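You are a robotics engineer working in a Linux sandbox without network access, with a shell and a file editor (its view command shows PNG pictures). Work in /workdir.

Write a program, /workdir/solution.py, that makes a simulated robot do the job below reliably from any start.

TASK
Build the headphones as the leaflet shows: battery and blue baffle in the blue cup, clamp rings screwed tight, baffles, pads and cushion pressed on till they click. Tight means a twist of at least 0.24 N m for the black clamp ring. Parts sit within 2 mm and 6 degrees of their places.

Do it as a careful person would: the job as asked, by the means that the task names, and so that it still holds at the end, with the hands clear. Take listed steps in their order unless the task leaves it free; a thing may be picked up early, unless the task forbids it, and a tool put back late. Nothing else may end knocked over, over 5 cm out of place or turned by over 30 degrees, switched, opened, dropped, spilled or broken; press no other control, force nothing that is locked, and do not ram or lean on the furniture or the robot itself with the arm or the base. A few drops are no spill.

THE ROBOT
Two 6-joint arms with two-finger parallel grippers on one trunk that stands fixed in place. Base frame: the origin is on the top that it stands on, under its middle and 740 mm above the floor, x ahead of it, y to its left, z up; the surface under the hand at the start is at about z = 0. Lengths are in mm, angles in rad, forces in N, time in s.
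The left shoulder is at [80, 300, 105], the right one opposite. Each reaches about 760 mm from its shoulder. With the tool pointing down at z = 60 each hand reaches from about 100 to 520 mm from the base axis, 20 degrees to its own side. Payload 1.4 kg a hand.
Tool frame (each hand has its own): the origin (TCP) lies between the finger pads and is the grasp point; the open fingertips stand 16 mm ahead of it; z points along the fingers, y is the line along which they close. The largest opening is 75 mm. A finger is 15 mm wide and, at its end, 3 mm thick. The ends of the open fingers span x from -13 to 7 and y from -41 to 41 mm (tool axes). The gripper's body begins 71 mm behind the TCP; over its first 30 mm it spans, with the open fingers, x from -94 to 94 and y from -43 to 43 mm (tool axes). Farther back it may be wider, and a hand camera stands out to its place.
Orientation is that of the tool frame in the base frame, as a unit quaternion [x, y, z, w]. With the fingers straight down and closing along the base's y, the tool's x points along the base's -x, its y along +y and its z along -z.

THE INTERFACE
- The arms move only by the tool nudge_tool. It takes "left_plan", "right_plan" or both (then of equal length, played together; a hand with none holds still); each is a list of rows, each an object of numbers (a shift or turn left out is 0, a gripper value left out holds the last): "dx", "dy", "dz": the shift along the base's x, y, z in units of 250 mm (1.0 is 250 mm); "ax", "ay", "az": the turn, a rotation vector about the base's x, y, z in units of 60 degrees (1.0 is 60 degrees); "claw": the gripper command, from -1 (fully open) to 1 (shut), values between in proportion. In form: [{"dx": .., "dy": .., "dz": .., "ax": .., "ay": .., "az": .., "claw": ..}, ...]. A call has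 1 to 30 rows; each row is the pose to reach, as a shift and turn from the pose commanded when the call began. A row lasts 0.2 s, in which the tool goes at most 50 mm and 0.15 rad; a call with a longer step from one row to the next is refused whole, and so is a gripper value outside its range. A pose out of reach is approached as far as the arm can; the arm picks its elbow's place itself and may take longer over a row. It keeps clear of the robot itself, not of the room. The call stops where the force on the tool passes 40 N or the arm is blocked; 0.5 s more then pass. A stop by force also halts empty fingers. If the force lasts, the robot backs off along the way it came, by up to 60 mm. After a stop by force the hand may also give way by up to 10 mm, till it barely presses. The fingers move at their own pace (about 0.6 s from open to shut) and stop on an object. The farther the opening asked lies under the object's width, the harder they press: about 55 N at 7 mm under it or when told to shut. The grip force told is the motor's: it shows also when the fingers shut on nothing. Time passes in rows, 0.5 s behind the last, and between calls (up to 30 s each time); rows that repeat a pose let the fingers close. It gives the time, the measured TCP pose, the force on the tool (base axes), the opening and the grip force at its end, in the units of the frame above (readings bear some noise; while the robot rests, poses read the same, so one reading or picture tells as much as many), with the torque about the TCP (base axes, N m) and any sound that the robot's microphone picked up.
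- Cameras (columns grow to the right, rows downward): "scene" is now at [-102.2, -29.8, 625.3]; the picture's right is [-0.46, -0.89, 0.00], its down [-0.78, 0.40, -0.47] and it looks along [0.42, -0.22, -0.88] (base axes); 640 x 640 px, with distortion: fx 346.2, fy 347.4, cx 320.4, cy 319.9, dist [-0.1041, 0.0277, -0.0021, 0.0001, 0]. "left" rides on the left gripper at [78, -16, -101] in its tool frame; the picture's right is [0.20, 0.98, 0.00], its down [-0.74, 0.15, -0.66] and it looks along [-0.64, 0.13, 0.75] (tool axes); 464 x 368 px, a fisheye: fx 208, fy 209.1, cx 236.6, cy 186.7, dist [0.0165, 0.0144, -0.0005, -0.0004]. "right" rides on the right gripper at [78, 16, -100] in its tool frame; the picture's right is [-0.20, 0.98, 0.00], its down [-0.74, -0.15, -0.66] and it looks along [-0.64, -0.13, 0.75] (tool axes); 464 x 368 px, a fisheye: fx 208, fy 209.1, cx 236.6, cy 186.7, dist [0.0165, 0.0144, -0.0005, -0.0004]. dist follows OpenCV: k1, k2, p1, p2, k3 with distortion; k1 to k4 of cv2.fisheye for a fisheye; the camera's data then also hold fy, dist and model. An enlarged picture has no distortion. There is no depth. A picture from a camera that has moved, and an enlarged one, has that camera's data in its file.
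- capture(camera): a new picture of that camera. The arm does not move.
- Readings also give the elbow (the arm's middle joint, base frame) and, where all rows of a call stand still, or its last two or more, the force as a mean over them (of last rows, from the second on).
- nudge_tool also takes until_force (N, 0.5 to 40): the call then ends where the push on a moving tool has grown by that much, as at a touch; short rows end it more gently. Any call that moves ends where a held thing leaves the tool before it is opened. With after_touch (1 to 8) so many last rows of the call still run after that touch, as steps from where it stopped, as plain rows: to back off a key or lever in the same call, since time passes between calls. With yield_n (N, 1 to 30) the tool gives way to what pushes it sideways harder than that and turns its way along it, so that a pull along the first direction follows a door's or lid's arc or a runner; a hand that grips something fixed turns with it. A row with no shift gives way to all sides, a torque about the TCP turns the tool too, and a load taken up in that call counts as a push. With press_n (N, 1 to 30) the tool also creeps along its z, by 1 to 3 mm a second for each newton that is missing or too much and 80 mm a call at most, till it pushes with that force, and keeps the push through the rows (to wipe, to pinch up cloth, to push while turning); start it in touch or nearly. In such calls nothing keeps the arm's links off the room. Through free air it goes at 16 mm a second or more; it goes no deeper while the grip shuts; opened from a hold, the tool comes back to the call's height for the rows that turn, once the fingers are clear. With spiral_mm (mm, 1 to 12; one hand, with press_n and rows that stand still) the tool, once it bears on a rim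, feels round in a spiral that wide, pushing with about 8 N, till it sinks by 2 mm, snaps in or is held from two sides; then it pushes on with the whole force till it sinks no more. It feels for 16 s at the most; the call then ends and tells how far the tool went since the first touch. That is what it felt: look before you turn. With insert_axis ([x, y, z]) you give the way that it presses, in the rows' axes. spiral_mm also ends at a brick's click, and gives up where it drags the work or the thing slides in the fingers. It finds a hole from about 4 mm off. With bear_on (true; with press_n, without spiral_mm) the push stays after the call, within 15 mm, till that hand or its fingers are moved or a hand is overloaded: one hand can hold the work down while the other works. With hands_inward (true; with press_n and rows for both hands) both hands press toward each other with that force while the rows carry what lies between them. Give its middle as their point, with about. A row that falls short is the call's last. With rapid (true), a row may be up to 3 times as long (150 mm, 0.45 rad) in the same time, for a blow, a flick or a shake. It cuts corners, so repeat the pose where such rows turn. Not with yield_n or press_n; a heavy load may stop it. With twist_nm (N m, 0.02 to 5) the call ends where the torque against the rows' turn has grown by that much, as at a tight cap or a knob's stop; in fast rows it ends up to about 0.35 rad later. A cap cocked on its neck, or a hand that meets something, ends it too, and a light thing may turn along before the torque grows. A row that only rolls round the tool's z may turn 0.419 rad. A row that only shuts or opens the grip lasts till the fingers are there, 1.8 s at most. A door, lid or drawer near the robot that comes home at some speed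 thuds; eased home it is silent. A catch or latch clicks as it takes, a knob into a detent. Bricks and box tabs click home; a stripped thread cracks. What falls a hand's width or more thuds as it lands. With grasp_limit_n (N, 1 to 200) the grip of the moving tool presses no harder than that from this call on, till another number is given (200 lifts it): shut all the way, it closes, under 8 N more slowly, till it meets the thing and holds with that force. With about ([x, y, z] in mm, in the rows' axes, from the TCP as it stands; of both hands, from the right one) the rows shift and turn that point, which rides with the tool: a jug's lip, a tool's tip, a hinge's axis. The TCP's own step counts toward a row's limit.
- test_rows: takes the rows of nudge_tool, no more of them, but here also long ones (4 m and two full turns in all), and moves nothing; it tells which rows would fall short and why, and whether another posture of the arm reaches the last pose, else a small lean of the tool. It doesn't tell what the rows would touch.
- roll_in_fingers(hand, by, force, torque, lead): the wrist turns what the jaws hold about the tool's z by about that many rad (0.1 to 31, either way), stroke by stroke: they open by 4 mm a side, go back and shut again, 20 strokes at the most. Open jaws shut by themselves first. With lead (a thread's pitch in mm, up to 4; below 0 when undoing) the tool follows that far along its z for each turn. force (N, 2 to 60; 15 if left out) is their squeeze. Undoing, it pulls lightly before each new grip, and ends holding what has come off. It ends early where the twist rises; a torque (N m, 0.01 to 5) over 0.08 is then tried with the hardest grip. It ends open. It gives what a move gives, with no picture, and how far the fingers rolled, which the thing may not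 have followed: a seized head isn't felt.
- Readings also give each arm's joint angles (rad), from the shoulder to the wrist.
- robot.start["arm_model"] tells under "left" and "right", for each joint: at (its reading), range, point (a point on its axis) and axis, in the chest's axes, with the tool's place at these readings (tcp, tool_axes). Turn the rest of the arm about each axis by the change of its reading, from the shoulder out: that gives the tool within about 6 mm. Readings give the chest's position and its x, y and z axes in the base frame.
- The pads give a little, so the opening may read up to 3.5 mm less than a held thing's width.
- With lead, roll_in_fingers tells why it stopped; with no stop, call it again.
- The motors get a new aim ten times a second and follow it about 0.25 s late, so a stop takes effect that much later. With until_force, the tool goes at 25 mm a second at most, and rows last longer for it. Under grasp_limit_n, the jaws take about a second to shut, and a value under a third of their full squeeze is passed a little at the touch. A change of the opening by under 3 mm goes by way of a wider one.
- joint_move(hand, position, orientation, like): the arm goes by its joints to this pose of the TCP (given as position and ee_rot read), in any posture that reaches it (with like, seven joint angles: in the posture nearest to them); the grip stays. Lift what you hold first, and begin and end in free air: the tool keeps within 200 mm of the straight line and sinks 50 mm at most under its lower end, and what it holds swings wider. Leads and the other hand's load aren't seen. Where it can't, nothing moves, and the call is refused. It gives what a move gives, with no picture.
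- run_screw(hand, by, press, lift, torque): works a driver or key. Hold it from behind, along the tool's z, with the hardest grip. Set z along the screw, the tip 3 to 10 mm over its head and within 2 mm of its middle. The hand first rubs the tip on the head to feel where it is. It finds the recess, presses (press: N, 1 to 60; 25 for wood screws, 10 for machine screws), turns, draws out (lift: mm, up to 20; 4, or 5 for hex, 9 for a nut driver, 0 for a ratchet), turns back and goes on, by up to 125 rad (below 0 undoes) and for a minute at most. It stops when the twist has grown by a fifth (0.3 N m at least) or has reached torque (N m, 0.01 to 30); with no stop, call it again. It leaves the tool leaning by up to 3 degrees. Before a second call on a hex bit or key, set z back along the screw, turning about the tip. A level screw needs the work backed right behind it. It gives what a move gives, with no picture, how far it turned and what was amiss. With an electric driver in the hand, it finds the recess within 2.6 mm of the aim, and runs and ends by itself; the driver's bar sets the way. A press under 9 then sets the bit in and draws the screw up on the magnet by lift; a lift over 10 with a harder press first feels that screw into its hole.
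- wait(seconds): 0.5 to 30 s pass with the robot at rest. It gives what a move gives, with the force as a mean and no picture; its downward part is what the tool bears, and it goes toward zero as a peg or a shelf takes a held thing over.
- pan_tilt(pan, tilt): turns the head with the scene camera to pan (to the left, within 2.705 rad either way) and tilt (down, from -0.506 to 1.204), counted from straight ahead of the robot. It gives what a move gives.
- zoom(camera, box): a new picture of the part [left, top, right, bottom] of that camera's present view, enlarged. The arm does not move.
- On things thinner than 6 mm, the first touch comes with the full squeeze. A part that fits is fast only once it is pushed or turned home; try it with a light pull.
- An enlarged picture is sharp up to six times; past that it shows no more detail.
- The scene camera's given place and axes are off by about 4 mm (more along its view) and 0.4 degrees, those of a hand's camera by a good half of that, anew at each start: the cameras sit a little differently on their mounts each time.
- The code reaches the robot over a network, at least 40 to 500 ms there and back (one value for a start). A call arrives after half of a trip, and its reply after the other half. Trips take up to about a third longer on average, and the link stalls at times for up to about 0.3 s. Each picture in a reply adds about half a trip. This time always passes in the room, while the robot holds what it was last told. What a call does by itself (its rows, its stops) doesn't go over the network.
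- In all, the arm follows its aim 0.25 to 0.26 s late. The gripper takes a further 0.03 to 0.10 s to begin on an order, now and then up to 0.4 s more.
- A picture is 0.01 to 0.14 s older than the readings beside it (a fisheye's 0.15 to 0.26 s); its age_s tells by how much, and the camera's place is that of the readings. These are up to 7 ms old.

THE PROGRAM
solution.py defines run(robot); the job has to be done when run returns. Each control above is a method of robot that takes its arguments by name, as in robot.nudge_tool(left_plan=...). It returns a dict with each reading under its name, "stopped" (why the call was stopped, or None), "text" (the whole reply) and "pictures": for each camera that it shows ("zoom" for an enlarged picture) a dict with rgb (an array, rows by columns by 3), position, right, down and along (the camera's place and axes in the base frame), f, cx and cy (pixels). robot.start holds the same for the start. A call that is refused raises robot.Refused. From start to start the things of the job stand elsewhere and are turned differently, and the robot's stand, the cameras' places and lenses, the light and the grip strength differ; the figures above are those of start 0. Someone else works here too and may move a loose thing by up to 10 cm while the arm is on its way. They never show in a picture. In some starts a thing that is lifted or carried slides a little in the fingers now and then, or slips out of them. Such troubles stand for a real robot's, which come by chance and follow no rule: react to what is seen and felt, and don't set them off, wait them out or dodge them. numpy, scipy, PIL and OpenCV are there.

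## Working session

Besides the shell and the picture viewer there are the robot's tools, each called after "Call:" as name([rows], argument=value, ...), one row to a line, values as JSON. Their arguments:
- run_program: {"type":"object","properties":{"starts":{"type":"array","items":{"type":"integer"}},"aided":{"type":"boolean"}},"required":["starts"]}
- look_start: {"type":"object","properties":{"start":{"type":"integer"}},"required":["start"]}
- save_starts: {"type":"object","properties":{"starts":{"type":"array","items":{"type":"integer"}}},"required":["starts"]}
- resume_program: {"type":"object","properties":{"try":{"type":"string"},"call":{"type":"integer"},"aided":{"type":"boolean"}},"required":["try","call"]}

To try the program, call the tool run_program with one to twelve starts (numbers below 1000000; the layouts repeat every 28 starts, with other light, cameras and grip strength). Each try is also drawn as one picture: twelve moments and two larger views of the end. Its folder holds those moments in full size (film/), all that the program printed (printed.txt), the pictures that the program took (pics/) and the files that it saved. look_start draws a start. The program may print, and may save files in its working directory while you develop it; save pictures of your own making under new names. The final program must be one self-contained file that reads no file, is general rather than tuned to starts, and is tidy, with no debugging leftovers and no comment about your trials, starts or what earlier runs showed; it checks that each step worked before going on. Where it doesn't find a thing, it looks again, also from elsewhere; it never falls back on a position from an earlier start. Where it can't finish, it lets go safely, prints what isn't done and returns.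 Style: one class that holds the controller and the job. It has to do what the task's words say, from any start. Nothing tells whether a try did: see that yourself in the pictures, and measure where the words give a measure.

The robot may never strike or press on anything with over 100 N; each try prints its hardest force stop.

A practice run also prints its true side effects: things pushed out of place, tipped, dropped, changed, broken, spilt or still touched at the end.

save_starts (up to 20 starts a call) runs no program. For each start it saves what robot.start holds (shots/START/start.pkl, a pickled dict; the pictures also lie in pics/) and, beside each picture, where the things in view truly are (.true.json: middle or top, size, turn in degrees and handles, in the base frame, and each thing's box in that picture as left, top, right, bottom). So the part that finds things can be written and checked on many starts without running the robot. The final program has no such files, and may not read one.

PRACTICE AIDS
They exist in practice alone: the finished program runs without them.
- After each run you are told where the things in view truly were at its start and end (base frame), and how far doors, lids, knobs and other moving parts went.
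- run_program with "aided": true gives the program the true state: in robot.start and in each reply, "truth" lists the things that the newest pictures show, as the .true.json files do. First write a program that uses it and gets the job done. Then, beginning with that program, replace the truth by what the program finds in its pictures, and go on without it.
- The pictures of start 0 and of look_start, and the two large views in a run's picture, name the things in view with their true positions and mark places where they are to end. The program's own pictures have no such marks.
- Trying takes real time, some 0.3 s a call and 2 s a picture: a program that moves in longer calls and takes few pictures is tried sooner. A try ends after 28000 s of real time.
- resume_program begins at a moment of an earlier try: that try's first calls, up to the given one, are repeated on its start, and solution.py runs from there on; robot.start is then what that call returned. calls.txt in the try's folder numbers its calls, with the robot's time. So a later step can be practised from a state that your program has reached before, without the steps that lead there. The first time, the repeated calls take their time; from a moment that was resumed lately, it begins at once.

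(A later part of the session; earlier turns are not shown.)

Call:
run_program(starts=[184,185,187,188,189,169,173,177,183,186,190,192], aided=false)

```text
start 184: the program ran to its end; ended at 1283 s after 769 calls; force stops 0; side effects: none; picture: runs/046_start184/film.png
truly, at the start (base frame, mm): pouch battery middle [228.0, 315.0, 17.0], turned -86.0 degrees; radio module middle [292.0, -232.0, 17.0], turned 46.0 degrees; felt disc middle [251.0, 560.0, 16.0], turned 90.0 degrees; steel grille middle [308.0, 453.0, 19.0], turned -90.0 degrees; felt disc middle [215.0, -207.0, 16.0], turned 74.0 degrees; gold driver middle [243.0, -32.0, 20.0], turned -127.0 degrees; steel grille middle [308.0, -123.0, 19.0], turned -90.0 degrees; blue baffle middle [147.0, 172.0, 6.0], turned 180.0 degrees; black clamp ring middle [498.0, 456.0, 20.0], turned -149.0 degrees; brown ear pad middle [368.0, 344.0, 27.0], turned 10.0 degrees; red baffle middle [138.0, -74.0, 6.0], turned -18.0 degrees; black clamp ring middle [357.0, -253.0, 15.0], turned -174.0 degrees; brown ear pad middle [434.0, -25.0, 27.0], turned -90.0 degrees; headband cushion middle [539.0, -225.0, 15.0], turned 93.0 degrees; headphone frame middle [358.0, 165.0, 28.0], turned -90.0 degrees; grey work board middle [350.0, 165.0, 16.0], turned -90.0 degrees
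truly, at the end (base frame, mm): steel grille middle [286.0, 229.0, 49.0], turned -169.0 degrees; gold driver middle [289.0, 97.0, 43.0], turned -124.0 degrees; steel grille middle [289.0, 97.0, 49.0], turned -81.0 degrees; black clamp ring middle [286.0, 229.0, 47.0], turned 104.0 degrees; brown ear pad middle [286.0, 229.0, 53.0], turned 9.0 degrees; black clamp ring middle [288.0, 97.0, 47.0], turned -146.0 degrees; brown ear pad middle [288.0, 97.0, 53.0], turned -74.0 degrees; headband cushion middle [461.0, 166.0, 28.0], turned -89.0 degrees; headphone frame middle [357.0, 164.0, 28.0], turned -89.0 degrees
battery (blue): seated within 0.2 mm and 0 degrees
module (red): seated within 0.3 mm and 0 degrees
felt (red): seated within 0.7 mm and 0 degrees
felt (blue): seated within 0.6 mm and 0 degrees
blue baffle (blue): clicked in
red baffle (red): clicked in
driver (red): seated within 0.4 mm and 0 degrees
driver (blue): seated within 0.3 mm and 0 degrees
grille (blue): seated within 0.4 mm and 0 degrees
grille (red): seated within 1.4 mm and 0 degrees
ring (red): seated within 1.5 mm and 0 degrees
screw (red): tight, meets 0.35 N m
ring (blue): seated within 0.2 mm and 0 degrees
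screw (blue): tight, meets 0.35 N m
pad (blue): clicked in
pad (red): clicked in
Trying anew, as the cushion is not in the fingers.
Trying anew, as the right arm stopped short: stopped in row 14 (right hand): the held thing left the tool; the commanded pose is now the measured one.
Trying anew, as the cushion is not where it was.
Trying anew, as no sure grip on the cushion.
cushion (band): clicked in
The headphones are built.

start 185: the program ran to its end; ended at 1440 s after 721 calls; force stops 0; side effects: none; picture: runs/046_start185/film.png
truly, at the start (base frame, mm): pouch battery middle [178.0, -135.0, 17.0], turned -86.0 degrees; felt disc middle [420.0, 15.0, 16.0], turned -25.0 degrees; gold driver middle [369.0, 84.0, 20.0], turned -179.0 degrees; steel grille middle [258.0, 3.0, 19.0], turned -90.0 degrees; felt disc middle [146.0, -662.0, 16.0], turned -123.0 degrees; gold driver middle [108.0, -459.0, 8.0], turned 2.0 degrees; steel grille middle [258.0, -573.0, 19.0], turned -90.0 degrees; blue baffle middle [271.0, -83.0, 18.0], turned 71.0 degrees; black clamp ring middle [239.0, 102.0, 20.0], turned 46.0 degrees; brown ear pad middle [387.0, -78.0, 27.0], turned 92.0 degrees; red baffle middle [48.0, -566.0, 6.0], turned 15.0 degrees; black clamp ring middle [356.0, -449.0, 20.0], turned 19.0 degrees; brown ear pad middle [282.0, -698.0, 24.0], turned -57.0 degrees; headband cushion middle [480.0, -553.0, 20.0], turned 13.0 degrees; grey work board middle [300.0, -285.0, 16.0], turned -90.0 degrees; headphone frame middle [308.0, -285.0, 28.0], turned -90.0 degrees
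truly, at the end (base frame, mm): pouch battery middle [236.0, -221.0, 20.0], turned -90.0 degrees; radio module middle [237.0, -353.0, 20.0], turned 90.0 degrees; gold driver middle [237.0, -221.0, 43.0], turned -99.0 degrees; steel grille middle [236.0, -221.0, 49.0], turned -146.0 degrees; felt disc middle [236.0, -353.0, 28.0], turned -137.0 degrees; gold driver middle [237.0, -353.0, 43.0], turned -61.0 degrees; steel grille middle [237.0, -353.0, 49.0], turned -125.0 degrees; blue baffle middle [237.0, -221.0, 40.0], turned -37.0 degrees; black clamp ring middle [237.0, -221.0, 47.0], turned -47.0 degrees; brown ear pad middle [237.0, -221.0, 53.0], turned 20.0 degrees; red baffle middle [237.0, -353.0, 40.0], turned 16.0 degrees; black clamp ring middle [237.0, -353.0, 47.0], turned -70.0 degrees; brown ear pad middle [237.0, -353.0, 53.0], turned 16.0 degrees; headband cushion middle [411.0, -286.0, 28.0], turned -90.0 degrees; headphone frame middle [307.0, -287.0, 28.0], turned -90.0 degrees; grey work board middle [300.0, -285.0, 16.0], turned -90.0 degrees
battery (blue): seated within 0.9 mm and 1 degrees
module (red): seated within 0.2 mm and 0 degrees
felt (red): seated within 0.3 mm and 0 degrees
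felt (blue): seated within 0.7 mm and 0 degrees
blue baffle (blue): clicked in
red baffle (red): clicked in
driver (red): seated within 0.4 mm and 0 degrees
driver (blue): seated within 0.2 mm and 0 degrees
grille (blue): seated within 0.2 mm and 0 degrees
grille (red): seated within 0.4 mm and 0 degrees
ring (red): seated within 0.1 mm and 0 degrees
screw (red): tight, meets 0.35 N m
ring (blue): seated within 0.0 mm and 0 degrees
screw (blue): tight, meets 0.35 N m
pad (blue): clicked in
pad (red): clicked in
cushion (band): clicked in
The headphones are built.

start 187: the program ran to its end; ended at 1320 s after 648 calls; force stops 0; side effects: none; picture: runs/046_start187/film.png
truly, at the start (base frame, mm): pouch battery middle [228.0, -85.0, 17.0], turned -86.0 degrees; radio module middle [142.0, -162.0, 5.0], turned 52.0 degrees; felt disc middle [136.0, 97.0, 4.0], turned 0.0 degrees; gold driver middle [199.0, -1.0, 20.0], turned 87.0 degrees; steel grille middle [308.0, 53.0, 19.0], turned -90.0 degrees; felt disc middle [204.0, -506.0, 16.0], turned 178.0 degrees; gold driver middle [131.0, -526.0, 8.0], turned -146.0 degrees; steel grille middle [308.0, -523.0, 19.0], turned -90.0 degrees; blue baffle middle [318.0, -47.0, 18.0], turned -90.0 degrees; black clamp ring middle [368.0, 146.0, 20.0], turned -38.0 degrees; brown ear pad middle [443.0, -33.0, 27.0], turned 83.0 degrees; red baffle middle [431.0, -426.0, 18.0], turned -19.0 degrees; black clamp ring middle [134.0, -423.0, 8.0], turned 3.0 degrees; brown ear pad middle [311.0, -634.0, 27.0], turned -98.0 degrees; headband cushion middle [460.0, -545.0, 28.0], turned 52.0 degrees; headphone frame middle [358.0, -235.0, 28.0], turned -90.0 degrees
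truly, at the end (base frame, mm): gold driver middle [288.0, -170.0, 43.0], turned -8.0 degrees; steel grille middle [288.0, -170.0, 49.0], turned -93.0 degrees; gold driver middle [288.0, -302.0, 43.0], turned -150.0 degrees; steel grille middle [288.0, -302.0, 49.0], turned -108.0 degrees; blue baffle middle [288.0, -170.0, 40.0], turned -136.0 degrees; black clamp ring middle [288.0, -170.0, 47.0], turned 5.0 degrees; brown ear pad middle [288.0, -170.0, 53.0], turned 8.0 degrees; red baffle middle [288.0, -302.0, 40.0], turned -30.0 degrees; black clamp ring middle [288.0, -302.0, 47.0], turned -84.0 degrees; brown ear pad middle [288.0, -302.0, 53.0], turned -11.0 degrees; headband cushion middle [462.0, -236.0, 28.0], turned -90.0 degrees; headphone frame middle [358.0, -236.0, 28.0], turned -90.0 degrees; grey work board middle [350.0, -235.0, 16.0], turned -90.0 degrees
battery (blue): seated within 0.5 mm and 1 degrees
module (red): seated within 0.5 mm and 0 degrees
felt (red): seated within 0.9 mm and 0 degrees
felt (blue): seated within 0.7 mm and 0 degrees
blue baffle (blue): clicked in
red baffle (red): clicked in
driver (red): seated within 0.3 mm and 0 degrees
driver (blue): seated within 0.4 mm and 0 degrees
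grille (blue): seated within 0.5 mm and 0 degrees
grille (red): seated within 1.2 mm and 0 degrees
ring (red): seated within 0.3 mm and 0 degrees
screw (red): tight, meets 0.35 N m
ring (blue): seated within 0.0 mm and 0 degrees
screw (blue): tight, meets 0.35 N m
pad (blue): clicked in
pad (red): clicked in
cushion (band): clicked in
The headphones are built.

start 188: the program ran to its end; ended at 1197 s after 705 calls; force stops 0; side effects: none; picture: runs/046_start188/film.png
truly, at the start (base frame, mm): pouch battery middle [228.0, 115.0, 17.0], turned -86.0 degrees; radio module middle [111.0, -11.0, 5.0], turned 155.0 degrees; felt disc middle [232.0, 191.0, 16.0], turned -90.0 degrees; gold driver middle [144.0, 96.0, 8.0], turned 135.0 degrees; steel grille middle [308.0, 253.0, 19.0], turned -90.0 degrees; felt disc middle [360.0, -450.0, 11.0], turned 141.0 degrees; steel grille middle [308.0, -323.0, 19.0], turned -90.0 degrees; blue baffle middle [318.0, 153.0, 18.0], turned -90.0 degrees; black clamp ring middle [248.0, 342.0, 20.0], turned -85.0 degrees; brown ear pad middle [434.0, 155.0, 27.0], turned -90.0 degrees; red baffle middle [318.0, -223.0, 18.0], turned -90.0 degrees; black clamp ring middle [388.0, -367.0, 20.0], turned -115.0 degrees; brown ear pad middle [425.0, -239.0, 27.0], turned 0.0 degrees; headband cushion middle [472.0, -372.0, 28.0], turned 118.0 degrees; headphone frame middle [358.0, -35.0, 28.0], turned -90.0 degrees; grey work board middle [350.0, -35.0, 16.0], turned -90.0 degrees
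truly, at the end (base frame, mm): gold driver middle [286.0, 30.0, 43.0], turned 118.0 degrees; steel grille middle [287.0, 30.0, 49.0], turned -109.0 degrees; gold driver middle [292.0, -102.0, 43.0], turned -73.0 degrees; steel grille middle [292.0, -101.0, 49.0], turned -80.0 degrees; blue baffle middle [287.0, 30.0, 40.0], turned -107.0 degrees; black clamp ring middle [287.0, 30.0, 47.0], turned 141.0 degrees; brown ear pad middle [287.0, 30.0, 53.0], turned -118.0 degrees; red baffle middle [292.0, -102.0, 40.0], turned -90.0 degrees; black clamp ring middle [292.0, -102.0, 47.0], turned -118.0 degrees; brown ear pad middle [292.0, -102.0, 53.0], turned 29.0 degrees; headband cushion middle [463.0, -29.0, 28.0], turned -87.0 degrees; headphone frame middle [359.0, -33.0, 28.0], turned -88.0 degrees
battery (blue): seated within 0.3 mm and 0 degrees
Trying anew, as no way for the arm to get there.
Trying anew, as the module is not where it was.
module (red): seated within 0.3 mm and 0 degrees
felt (red): seated within 1.0 mm and 0 degrees
felt (blue): seated within 0.8 mm and 0 degrees
blue baffle (blue): clicked in
red baffle (red): clicked in
driver (red): seated within 0.2 mm and 0 degrees
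driver (blue): seated within 0.4 mm and 0 degrees
grille (blue): seated within 0.6 mm and 0 degrees
grille (red): seated within 1.1 mm and 0 degrees
ring (red): seated within 0.1 mm and 0 degrees
screw (red): tight, meets 0.35 N m
ring (blue): seated within 0.0 mm and 0 degrees
screw (blue): tight, meets 0.35 N m
pad (blue): clicked in
pad (red): clicked in
cushion (band): clicked in
The headphones are built.

start 189: the program ran to its end; ended at 1525 s after 876 calls; force stops 0; side effects: none; picture: runs/046_start189/film.png
truly, at the start (base frame, mm): pouch battery middle [228.0, 15.0, 17.0], turned -86.0 degrees; radio module middle [136.0, -364.0, 5.0], turned -129.0 degrees; felt disc middle [200.0, -49.0, 16.0], turned -65.0 degrees; gold driver middle [174.0, 66.0, 10.0], turned 75.0 degrees; steel grille middle [308.0, 153.0, 19.0], turned -90.0 degrees; felt disc middle [243.0, -485.0, 16.0], turned 119.0 degrees; gold driver middle [173.0, -518.0, 10.0], turned -67.0 degrees; steel grille middle [308.0, -423.0, 19.0], turned -90.0 degrees; blue baffle middle [90.0, -165.0, 6.0], turned 91.0 degrees; black clamp ring middle [199.0, 240.0, 20.0], turned -78.0 degrees; brown ear pad middle [408.0, 210.0, 27.0], turned 157.0 degrees; red baffle middle [318.0, -323.0, 18.0], turned -90.0 degrees; black clamp ring middle [560.0, -454.0, 8.0], turned -169.0 degrees; brown ear pad middle [438.0, -385.0, 27.0], turned 145.0 degrees; headband cushion middle [329.0, -554.0, 20.0], turned 96.0 degrees; headphone frame middle [358.0, -135.0, 28.0], turned -90.0 degrees
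truly, at the end (base frame, mm): gold driver middle [293.0, -74.0, 43.0], turned 38.0 degrees; steel grille middle [293.0, -74.0, 49.0], turned -32.0 degrees; gold driver middle [295.0, -206.0, 43.0], turned -61.0 degrees; steel grille middle [296.0, -206.0, 49.0], turned -100.0 degrees; blue baffle middle [293.0, -74.0, 40.0], turned -86.0 degrees; black clamp ring middle [293.0, -74.0, 47.0], turned -118.0 degrees; brown ear pad middle [293.0, -74.0, 53.0], turned 34.0 degrees; red baffle middle [295.0, -206.0, 40.0], turned -122.0 degrees; black clamp ring middle [295.0, -206.0, 47.0], turned -40.0 degrees; brown ear pad middle [295.0, -206.0, 53.0], turned 163.0 degrees; headband cushion middle [468.0, -137.0, 28.0], turned -89.0 degrees; headphone frame middle [364.0, -139.0, 28.0], turned -89.0 degrees
battery (blue): seated within 0.5 mm and 0 degrees
Trying anew, as the module is not in the fingers.
Trying anew, as the module is not in the fingers.
Trying anew, as the right arm stopped short: stopped in row 8 (right hand): the held thing left the tool; the commanded pose is now the measured one.
Trying anew, as the module is not where it was.
module (red): seated within 0.5 mm and 0 degrees
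felt (red): seated within 0.3 mm and 0 degrees
felt (blue): seated within 0.4 mm and 0 degrees
Trying anew, as the blue baffle has slid in the fingers.
blue baffle (blue): clicked in
red baffle (red): clicked in
driver (red): seated within 0.4 mm and 0 degrees
driver (blue): seated within 0.5 mm and 0 degrees
grille (blue): seated within 1.2 mm and 3 degrees
grille (red): seated within 0.2 mm and 0 degrees
ring (red): seated within 0.1 mm and 0 degrees
screw (red): tight, meets 0.35 N m
ring (blue): seated within 0.4 mm and 0 degrees
screw (blue): tight, meets 0.35 N m
pad (blue): clicked in
pad (red): clicked in
Trying anew, as the cushion is not where it was.
Trying anew, as the cushion is not where it was.
Trying anew, as the cushion is not where it was.
cushion (band): clicked in
The headphones are built.

start 169: the program ran to its end; ended at 1197 s after 735 calls; force stops 0; side effects: none; picture: runs/046_start169/film.png
truly, at the start (base frame, mm): pouch battery middle [178.0, 215.0, 17.0], turned -86.0 degrees; radio module middle [154.0, -13.0, 17.0], turned 163.0 degrees; felt disc middle [126.0, 67.0, 11.0], turned 17.0 degrees; gold driver middle [162.0, 457.0, 20.0], turned 62.0 degrees; steel grille middle [258.0, 353.0, 19.0], turned -90.0 degrees; felt disc middle [352.0, -332.0, 16.0], turned -66.0 degrees; gold driver middle [261.0, -323.0, 20.0], turned 28.0 degrees; steel grille middle [258.0, -223.0, 19.0], turned -90.0 degrees; blue baffle middle [268.0, 253.0, 18.0], turned -90.0 degrees; black clamp ring middle [357.0, 455.0, 20.0], turned 118.0 degrees; brown ear pad middle [409.0, 319.0, 27.0], turned 91.0 degrees; red baffle middle [141.0, -127.0, 18.0], turned 145.0 degrees; black clamp ring middle [506.0, -283.0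, 8.0], turned 28.0 degrees; brown ear pad middle [384.0, -125.0, 27.0], turned -90.0 degrees; headband cushion middle [392.0, -253.0, 28.0], turned 30.0 degrees; grey work board middle [300.0, 65.0, 16.0], turned -90.0 degrees
truly, at the end (base frame, mm): gold driver middle [237.0, 131.0, 43.0], turned -147.0 degrees; steel grille middle [236.0, 131.0, 49.0], turned 120.0 degrees; gold driver middle [239.0, -1.0, 43.0], turned -46.0 degrees; steel grille middle [239.0, -1.0, 49.0], turned 169.0 degrees; black clamp ring middle [237.0, 131.0, 47.0], turned -60.0 degrees; brown ear pad middle [237.0, 131.0, 53.0], turned 33.0 degrees; black clamp ring middle [239.0, -1.0, 47.0], turned -22.0 degrees; brown ear pad middle [239.0, -1.0, 53.0], turned -41.0 degrees; headband cushion middle [412.0, 68.0, 28.0], turned -88.0 degrees; headphone frame middle [308.0, 66.0, 28.0], turned -89.0 degrees; grey work board middle [300.0, 65.0, 16.0], turned -90.0 degrees
battery (blue): seated within 1.1 mm and 1 degrees
module (red): seated within 0.5 mm and 0 degrees
felt (red): seated within 0.8 mm and 0 degrees
felt (blue): seated within 0.4 mm and 0 degrees
blue baffle (blue): clicked in
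red baffle (red): clicked in
driver (red): seated within 0.5 mm and 0 degrees
driver (blue): seated within 0.3 mm and 0 degrees
grille (blue): seated within 0.9 mm and 0 degrees
grille (red): seated within 1.0 mm and 0 degrees
ring (red): seated within 0.0 mm and 0 degrees
screw (red): tight, meets 0.35 N m
ring (blue): seated within 0.0 mm and 0 degrees
screw (blue): tight, meets 0.35 N m
pad (blue): clicked in
pad (red): clicked in
cushion (band): clicked in
The headphones are built.

start 173: the program ran to its end; ended at 1436 s after 728 calls; force stops 0; side effects: none; picture: runs/046_start173/film.png
truly, at the start (base frame, mm): radio module middle [257.0, -15.0, 17.0], turned 45.0 degrees; felt disc middle [29.0, 566.0, 4.0], turned 98.0 degrees; gold driver middle [129.0, 210.0, 13.0], turned 119.0 degrees; steel grille middle [258.0, 503.0, 19.0], turned -90.0 degrees; felt disc middle [276.0, -182.0, 16.0], turned -21.0 degrees; gold driver middle [369.0, -124.0, 20.0], turned -27.0 degrees; steel grille middle [258.0, -73.0, 19.0], turned -90.0 degrees; blue baffle middle [268.0, 403.0, 18.0], turned -90.0 degrees; black clamp ring middle [208.0, 608.0, 20.0], turned -124.0 degrees; brown ear pad middle [384.0, 405.0, 27.0], turned -90.0 degrees; red baffle middle [-11.0, 142.0, 6.0], turned 109.0 degrees; black clamp ring middle [498.0, -159.0, 8.0], turned -29.0 degrees; brown ear pad middle [384.0, 25.0, 27.0], turned -90.0 degrees; headband cushion middle [492.0, -94.0, 17.0], turned 149.0 degrees; grey work board middle [300.0, 215.0, 16.0], turned -90.0 degrees; headphone frame middle [308.0, 215.0, 28.0], turned -90.0 degrees
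truly, at the end (base frame, mm): gold driver middle [237.0, 280.0, 43.0], turned 40.0 degrees; steel grille middle [237.0, 280.0, 49.0], turned -151.0 degrees; gold driver middle [240.0, 148.0, 43.0], turned 146.0 degrees; steel grille middle [240.0, 148.0, 49.0], turned -42.0 degrees; black clamp ring middle [237.0, 280.0, 47.0], turned 136.0 degrees; brown ear pad middle [237.0, 280.0, 53.0], turned -60.0 degrees; black clamp ring middle [240.0, 148.0, 47.0], turned -84.0 degrees; brown ear pad middle [240.0, 148.0, 53.0], turned 1.0 degrees; headband cushion middle [412.0, 218.0, 28.0], turned -88.0 degrees; headphone frame middle [308.0, 215.0, 28.0], turned -88.0 degrees; grey work board middle [300.0, 215.0, 16.0], turned -90.0 degrees
battery (blue): seated within 0.3 mm and 1 degrees
Trying anew, as the module is not where it was.
module (red): seated within 0.4 mm and 0 degrees
felt (red): seated within 0.3 mm and 0 degrees
felt (blue): seated within 0.6 mm and 0 degrees
blue baffle (blue): clicked in
red baffle (red): clicked in
driver (red): seated within 0.2 mm and 0 degrees
driver (blue): seated within 0.4 mm and 0 degrees
grille (blue): seated within 0.2 mm and 0 degrees
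grille (red): seated within 0.7 mm and 0 degrees
ring (red): seated within 0.0 mm and 0 degrees
screw (red): tight, meets 0.35 N m
ring (blue): seated within 0.3 mm and 0 degrees
screw (blue): tight, meets 0.35 N m
pad (blue): clicked in
pad (red): clicked in
cushion (band): clicked in
The headphones are built.

start 177: the program ran to its end; ended at 1429 s after 719 calls; force stops 0; side effects: none; picture: runs/046_start177/film.png
truly, at the start (base frame, mm): pouch battery middle [228.0, 315.0, 17.0], turned -86.0 degrees; radio module middle [214.0, 142.0, 17.0], turned -92.0 degrees; felt disc middle [178.0, 214.0, 12.0], turned -78.0 degrees; gold driver middle [249.0, 522.0, 20.0], turned 23.0 degrees; steel grille middle [308.0, 453.0, 19.0], turned -90.0 degrees; felt disc middle [138.0, 12.0, 4.0], turned -168.0 degrees; gold driver middle [179.0, -138.0, 13.0], turned -166.0 degrees; steel grille middle [308.0, -123.0, 19.0], turned -90.0 degrees; blue baffle middle [63.0, 447.0, 6.0], turned -45.0 degrees; black clamp ring middle [335.0, 338.0, 20.0], turned 93.0 degrees; brown ear pad middle [419.0, 468.0, 27.0], turned -103.0 degrees; red baffle middle [318.0, -23.0, 18.0], turned -90.0 degrees; black clamp ring middle [400.0, -151.0, 20.0], turned -76.0 degrees; brown ear pad middle [434.0, -25.0, 27.0], turned -90.0 degrees; headband cushion middle [468.0, -212.0, 28.0], turned 88.0 degrees; headphone frame middle [358.0, 165.0, 28.0], turned -90.0 degrees
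truly, at the end (base frame, mm): gold driver middle [286.0, 230.0, 43.0], turned -69.0 degrees; steel grille middle [286.0, 230.0, 49.0], turned -171.0 degrees; gold driver middle [290.0, 98.0, 43.0], turned -120.0 degrees; steel grille middle [290.0, 98.0, 49.0], turned -154.0 degrees; black clamp ring middle [286.0, 230.0, 47.0], turned 30.0 degrees; brown ear pad middle [286.0, 230.0, 53.0], turned -101.0 degrees; black clamp ring middle [290.0, 98.0, 47.0], turned -149.0 degrees; brown ear pad middle [290.0, 98.0, 53.0], turned -14.0 degrees; headband cushion middle [462.0, 168.0, 28.0], turned -89.0 degrees; headphone frame middle [358.0, 166.0, 28.0], turned -89.0 degrees
battery (blue): seated within 0.3 mm and 0 degrees
module (red): seated within 1.0 mm and 1 degrees
felt (red): seated within 0.4 mm and 0 degrees
felt (blue): seated within 0.7 mm and 0 degrees
blue baffle (blue): clicked in
red baffle (red): clicked in
driver (red): seated within 0.3 mm and 0 degrees
driver (blue): seated within 0.3 mm and 0 degrees
grille (blue): seated within 0.2 mm and 0 degrees
grille (red): seated within 1.1 mm and 0 degrees
ring (red): seated within 0.1 mm and 0 degrees
screw (red): tight, meets 0.35 N m
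ring (blue): seated within 0.0 mm and 0 degrees
screw (blue): tight, meets 0.35 N m
pad (blue): clicked in
pad (red): clicked in
cushion (band): clicked in
The headphones are built.

start 183: the program ran to its end; ended at 1211 s after 676 calls; force stops 0; side effects: none; picture: runs/046_start183/film.png
truly, at the start (base frame, mm): pouch battery middle [228.0, 115.0, 17.0], turned -86.0 degrees; radio module middle [344.0, -382.0, 17.0], turned 106.0 degrees; felt disc middle [217.0, 223.0, 16.0], turned -156.0 degrees; gold driver middle [459.0, 256.0, 20.0], turned 173.0 degrees; steel grille middle [308.0, 253.0, 19.0], turned -90.0 degrees; felt disc middle [157.0, -69.0, 4.0], turned -90.0 degrees; gold driver middle [260.0, -448.0, 12.0], turned 58.0 degrees; steel grille middle [308.0, -323.0, 19.0], turned -90.0 degrees; blue baffle middle [223.0, 359.0, 18.0], turned 3.0 degrees; black clamp ring middle [170.0, 60.0, 15.0], turned -179.0 degrees; brown ear pad middle [419.0, 352.0, 27.0], turned 103.0 degrees; red baffle middle [318.0, -223.0, 18.0], turned -90.0 degrees; black clamp ring middle [145.0, -195.0, 8.0], turned 156.0 degrees; brown ear pad middle [555.0, -325.0, 21.0], turned -110.0 degrees; headband cushion middle [495.0, -430.0, 28.0], turned -158.0 degrees; headphone frame middle [358.0, -35.0, 28.0], turned -90.0 degrees
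truly, at the end (base frame, mm): gold driver middle [287.0, 31.0, 43.0], turned 1.0 degrees; steel grille middle [287.0, 31.0, 49.0], turned -151.0 degrees; steel grille middle [288.0, -102.0, 49.0], turned -126.0 degrees; blue baffle middle [286.0, 31.0, 40.0], turned -173.0 degrees; black clamp ring middle [286.0, 31.0, 47.0], turned 111.0 degrees; brown ear pad middle [286.0, 31.0, 53.0], turned 14.0 degrees; red baffle middle [288.0, -101.0, 40.0], turned -120.0 degrees; black clamp ring middle [288.0, -101.0, 47.0], turned 93.0 degrees; brown ear pad middle [288.0, -101.0, 53.0], turned -50.0 degrees; headband cushion middle [461.0, -33.0, 28.0], turned -89.0 degrees; headphone frame middle [357.0, -34.0, 28.0], turned -89.0 degrees; grey work board middle [350.0, -35.0, 16.0], turned -90.0 degrees
battery (blue): seated within 0.1 mm and 0 degrees
module (red): seated within 0.3 mm and 0 degrees
felt (red): seated within 0.9 mm and 0 degrees
felt (blue): seated within 0.9 mm and 0 degrees
blue baffle (blue): clicked in
red baffle (red): clicked in
Trying anew, as the driver has moved.
driver (red): seated within 0.2 mm and 0 degrees
driver (blue): seated within 0.5 mm and 0 degrees
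grille (blue): seated within 0.5 mm and 0 degrees
grille (red): seated within 0.3 mm and 0 degrees
ring (red): seated within 0.0 mm and 0 degrees
screw (red): tight, meets 0.35 N m
ring (blue): seated within 0.0 mm and 0 degrees
screw (blue): tight, meets 0.35 N m
pad (blue): clicked in
pad (red): clicked in
cushion (band): clicked in
The headphones are built.

start 186: the program ran to its end; ended at 2255 s after 933 calls; force stops 0; side effects: none; picture: runs/046_start186/film.png
truly, at the start (base frame, mm): pouch battery middle [228.0, -85.0, 17.0], turned -86.0 degrees; radio module middle [116.0, -111.0, 5.0], turned 56.0 degrees; felt disc middle [178.0, -229.0, 12.0], turned -105.0 degrees; gold driver middle [276.0, 149.0, 20.0], turned 146.0 degrees; steel grille middle [308.0, 53.0, 19.0], turned -90.0 degrees; felt disc middle [436.0, -515.0, 16.0], turned 24.0 degrees; gold driver middle [134.0, -491.0, 8.0], turned 161.0 degrees; steel grille middle [308.0, -523.0, 19.0], turned -90.0 degrees; blue baffle middle [138.0, -9.0, 6.0], turned 54.0 degrees; black clamp ring middle [360.0, 147.0, 20.0], turned 139.0 degrees; brown ear pad middle [434.0, -45.0, 27.0], turned -90.0 degrees; red baffle middle [238.0, -634.0, 18.0], turned 163.0 degrees; black clamp ring middle [437.0, -607.0, 20.0], turned 82.0 degrees; brown ear pad middle [427.0, -412.0, 27.0], turned -1.0 degrees; headband cushion middle [499.0, -598.0, 28.0], turned 94.0 degrees; headphone frame middle [358.0, -235.0, 28.0], turned -90.0 degrees
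truly, at the end (base frame, mm): gold driver middle [288.0, -170.0, 43.0], turned -24.0 degrees; steel grille middle [289.0, -170.0, 49.0], turned -139.0 degrees; gold driver middle [290.0, -302.0, 43.0], turned -138.0 degrees; steel grille middle [290.0, -303.0, 49.0], turned -71.0 degrees; blue baffle middle [288.0, -170.0, 40.0], turned -34.0 degrees; black clamp ring middle [288.0, -170.0, 47.0], turned -64.0 degrees; brown ear pad middle [288.0, -170.0, 53.0], turned -32.0 degrees; red baffle middle [290.0, -302.0, 40.0], turned -158.0 degrees; black clamp ring middle [290.0, -302.0, 47.0], turned 124.0 degrees; brown ear pad middle [290.0, -302.0, 53.0], turned 28.0 degrees; headband cushion middle [463.0, -234.0, 28.0], turned -90.0 degrees; headphone frame middle [359.0, -235.0, 28.0], turned -89.0 degrees; grey work board middle [350.0, -235.0, 16.0], turned -90.0 degrees
battery (blue): seated within 0.8 mm and 1 degrees
Trying anew, as the module is not where it was.
Trying anew, as the module is not where it was.
Trying anew, as the module is not where it was.
Trying anew, as the module is not where it was.
module (red): seated within 1.7 mm and 1 degrees
Trying anew, as the felt is not where it was.
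felt (red): seated within 0.8 mm and 0 degrees
felt (blue): seated within 0.6 mm and 0 degrees
blue baffle (blue): clicked in
red baffle (red): clicked in
driver (red): seated within 0.4 mm and 0 degrees
driver (blue): seated within 0.4 mm and 0 degrees
grille (blue): seated within 0.8 mm and 0 degrees
grille (red): seated within 1.1 mm and 0 degrees
ring (red): seated within 0.1 mm and 0 degrees
screw (red): tight, meets 0.35 N m
ring (blue): seated within 0.1 mm and 0 degrees
screw (blue): tight, meets 0.35 N m
pad (blue): clicked in
pad (red): clicked in
cushion (band): clicked in
The headphones are built.

start 190: the program ran to its end; ended at 1336 s after 753 calls; force stops 0; side effects: none; picture: runs/046_start190/film.png
truly, at the start (base frame, mm): pouch battery middle [228.0, 215.0, 17.0], turned -86.0 degrees; radio module middle [177.0, 201.0, 11.0], turned -80.0 degrees; felt disc middle [389.0, 431.0, 16.0], turned 74.0 degrees; steel grille middle [308.0, 353.0, 19.0], turned -90.0 degrees; felt disc middle [94.0, -51.0, 4.0], turned 176.0 degrees; gold driver middle [327.0, -141.0, 20.0], turned -38.0 degrees; steel grille middle [308.0, -223.0, 19.0], turned -90.0 degrees; blue baffle middle [156.0, 73.0, 12.0], turned 3.0 degrees; black clamp ring middle [292.0, 275.0, 20.0], turned -161.0 degrees; brown ear pad middle [414.0, 261.0, 27.0], turned -122.0 degrees; red baffle middle [255.0, -323.0, 18.0], turned -170.0 degrees; black clamp ring middle [486.0, -315.0, 20.0], turned 159.0 degrees; brown ear pad middle [451.0, -124.0, 27.0], turned 73.0 degrees; headband cushion middle [368.0, -326.0, 28.0], turned -40.0 degrees; headphone frame middle [358.0, 65.0, 28.0], turned -90.0 degrees; grey work board middle [350.0, 65.0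, 16.0], turned -90.0 degrees
truly, at the end (base frame, mm): gold driver middle [287.0, 130.0, 43.0], turned 9.0 degrees; steel grille middle [287.0, 129.0, 49.0], turned 51.0 degrees; gold driver middle [289.0, -2.0, 43.0], turned -105.0 degrees; steel grille middle [290.0, -2.0, 49.0], turned -174.0 degrees; black clamp ring middle [286.0, 130.0, 47.0], turned -6.0 degrees; brown ear pad middle [286.0, 130.0, 53.0], turned -165.0 degrees; black clamp ring middle [289.0, -2.0, 47.0], turned 96.0 degrees; brown ear pad middle [289.0, -2.0, 53.0], turned 89.0 degrees; headband cushion middle [462.0, 67.0, 28.0], turned -89.0 degrees; headphone frame middle [358.0, 65.0, 28.0], turned -89.0 degrees
battery (blue): seated within 0.1 mm and 0 degrees
module (red): seated within 0.4 mm and 0 degrees
Trying anew, as the felt is not where it was.
felt (red): seated within 1.1 mm and 0 degrees
felt (blue): seated within 0.2 mm and 0 degrees
blue baffle (blue): clicked in
red baffle (red): clicked in
driver (red): seated within 0.2 mm and 0 degrees
driver (blue): seated within 0.3 mm and 0 degrees
grille (blue): seated within 0.9 mm and 0 degrees
grille (red): seated within 0.4 mm and 0 degrees
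ring (red): seated within 0.1 mm and 0 degrees
screw (red): tight, meets 0.35 N m
ring (blue): seated within 0.0 mm and 0 degrees
Trying anew, as a clamp ring does not get tight.
screw (blue): tight, meets 0.35 N m
pad (blue): clicked in
pad (red): clicked in
cushion (band): clicked in
The headphones are built.

start 192: the program ran to its end; ended at 1238 s after 740 calls; force stops 0; side effects: none; picture: runs/046_start192/film.png
truly, at the start (base frame, mm): pouch battery middle [228.0, 215.0, 17.0], turned -86.0 degrees; radio module middle [308.0, -106.0, 17.0], turned -53.0 degrees; gold driver middle [278.0, 419.0, 20.0], turned -66.0 degrees; steel grille middle [308.0, 353.0, 19.0], turned -90.0 degrees; felt disc middle [6.0, -148.0, 4.0], turned 17.0 degrees; gold driver middle [540.0, -197.0, 8.0], turned 30.0 degrees; steel grille middle [308.0, -223.0, 19.0], turned -90.0 degrees; blue baffle middle [130.0, 177.0, 6.0], turned 164.0 degrees; black clamp ring middle [454.0, 398.0, 20.0], turned -41.0 degrees; brown ear pad middle [434.0, 255.0, 27.0], turned -90.0 degrees; red baffle middle [176.0, 52.0, 14.0], turned 178.0 degrees; black clamp ring middle [140.0, -121.0, 8.0], turned 69.0 degrees; brown ear pad middle [367.0, -346.0, 25.0], turned 143.0 degrees; headband cushion middle [226.0, -322.0, 28.0], turned -66.0 degrees; headphone frame middle [358.0, 65.0, 28.0], turned -90.0 degrees; grey work board middle [350.0, 65.0, 16.0], turned -90.0 degrees
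truly, at the end (base frame, mm): steel grille middle [286.0, 131.0, 49.0], turned 149.0 degrees; gold driver middle [290.0, -2.0, 43.0], turned 63.0 degrees; steel grille middle [290.0, -2.0, 49.0], turned -119.0 degrees; black clamp ring middle [286.0, 130.0, 47.0], turned 156.0 degrees; brown ear pad middle [286.0, 130.0, 53.0], turned -149.0 degrees; black clamp ring middle [290.0, -2.0, 47.0], turned 78.0 degrees; brown ear pad middle [290.0, -2.0, 53.0], turned 158.0 degrees; headband cushion middle [462.0, 69.0, 28.0], turned -88.0 degrees; headphone frame middle [358.0, 66.0, 28.0], turned -88.0 degrees
battery (blue): seated within 1.1 mm and 0 degrees
module (red): seated within 0.6 mm and 0 degrees
felt (red): seated within 0.1 mm and 0 degrees
felt (blue): seated within 1.0 mm and 0 degrees
blue baffle (blue): clicked in
red baffle (red): clicked in
driver (red): seated within 0.3 mm and 0 degrees
driver (blue): seated within 0.5 mm and 0 degrees
grille (blue): seated within 1.2 mm and 0 degrees
grille (red): seated within 0.4 mm and 0 degrees
ring (red): seated within 0.4 mm and 0 degrees
screw (red): tight, meets 0.35 N m
ring (blue): seated within 0.0 mm and 0 degrees
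screw (blue): tight, meets 0.35 N m
pad (blue): clicked in
pad (red): clicked in
cushion (band): clicked in
The headphones are built.
```

```bash
cd /workdir; ls runs/046_start189/film; ls runs/046_start189/pics | wc -l
```

```text
00_0s.png
01_45s.png
02_87s.png
03_148s.png
04_214s.png
05_355s.png
06_496s.png
07_736s.png
08_861s.png
09_1061s.png
10_1240s.png
11_1525s.png
448
```

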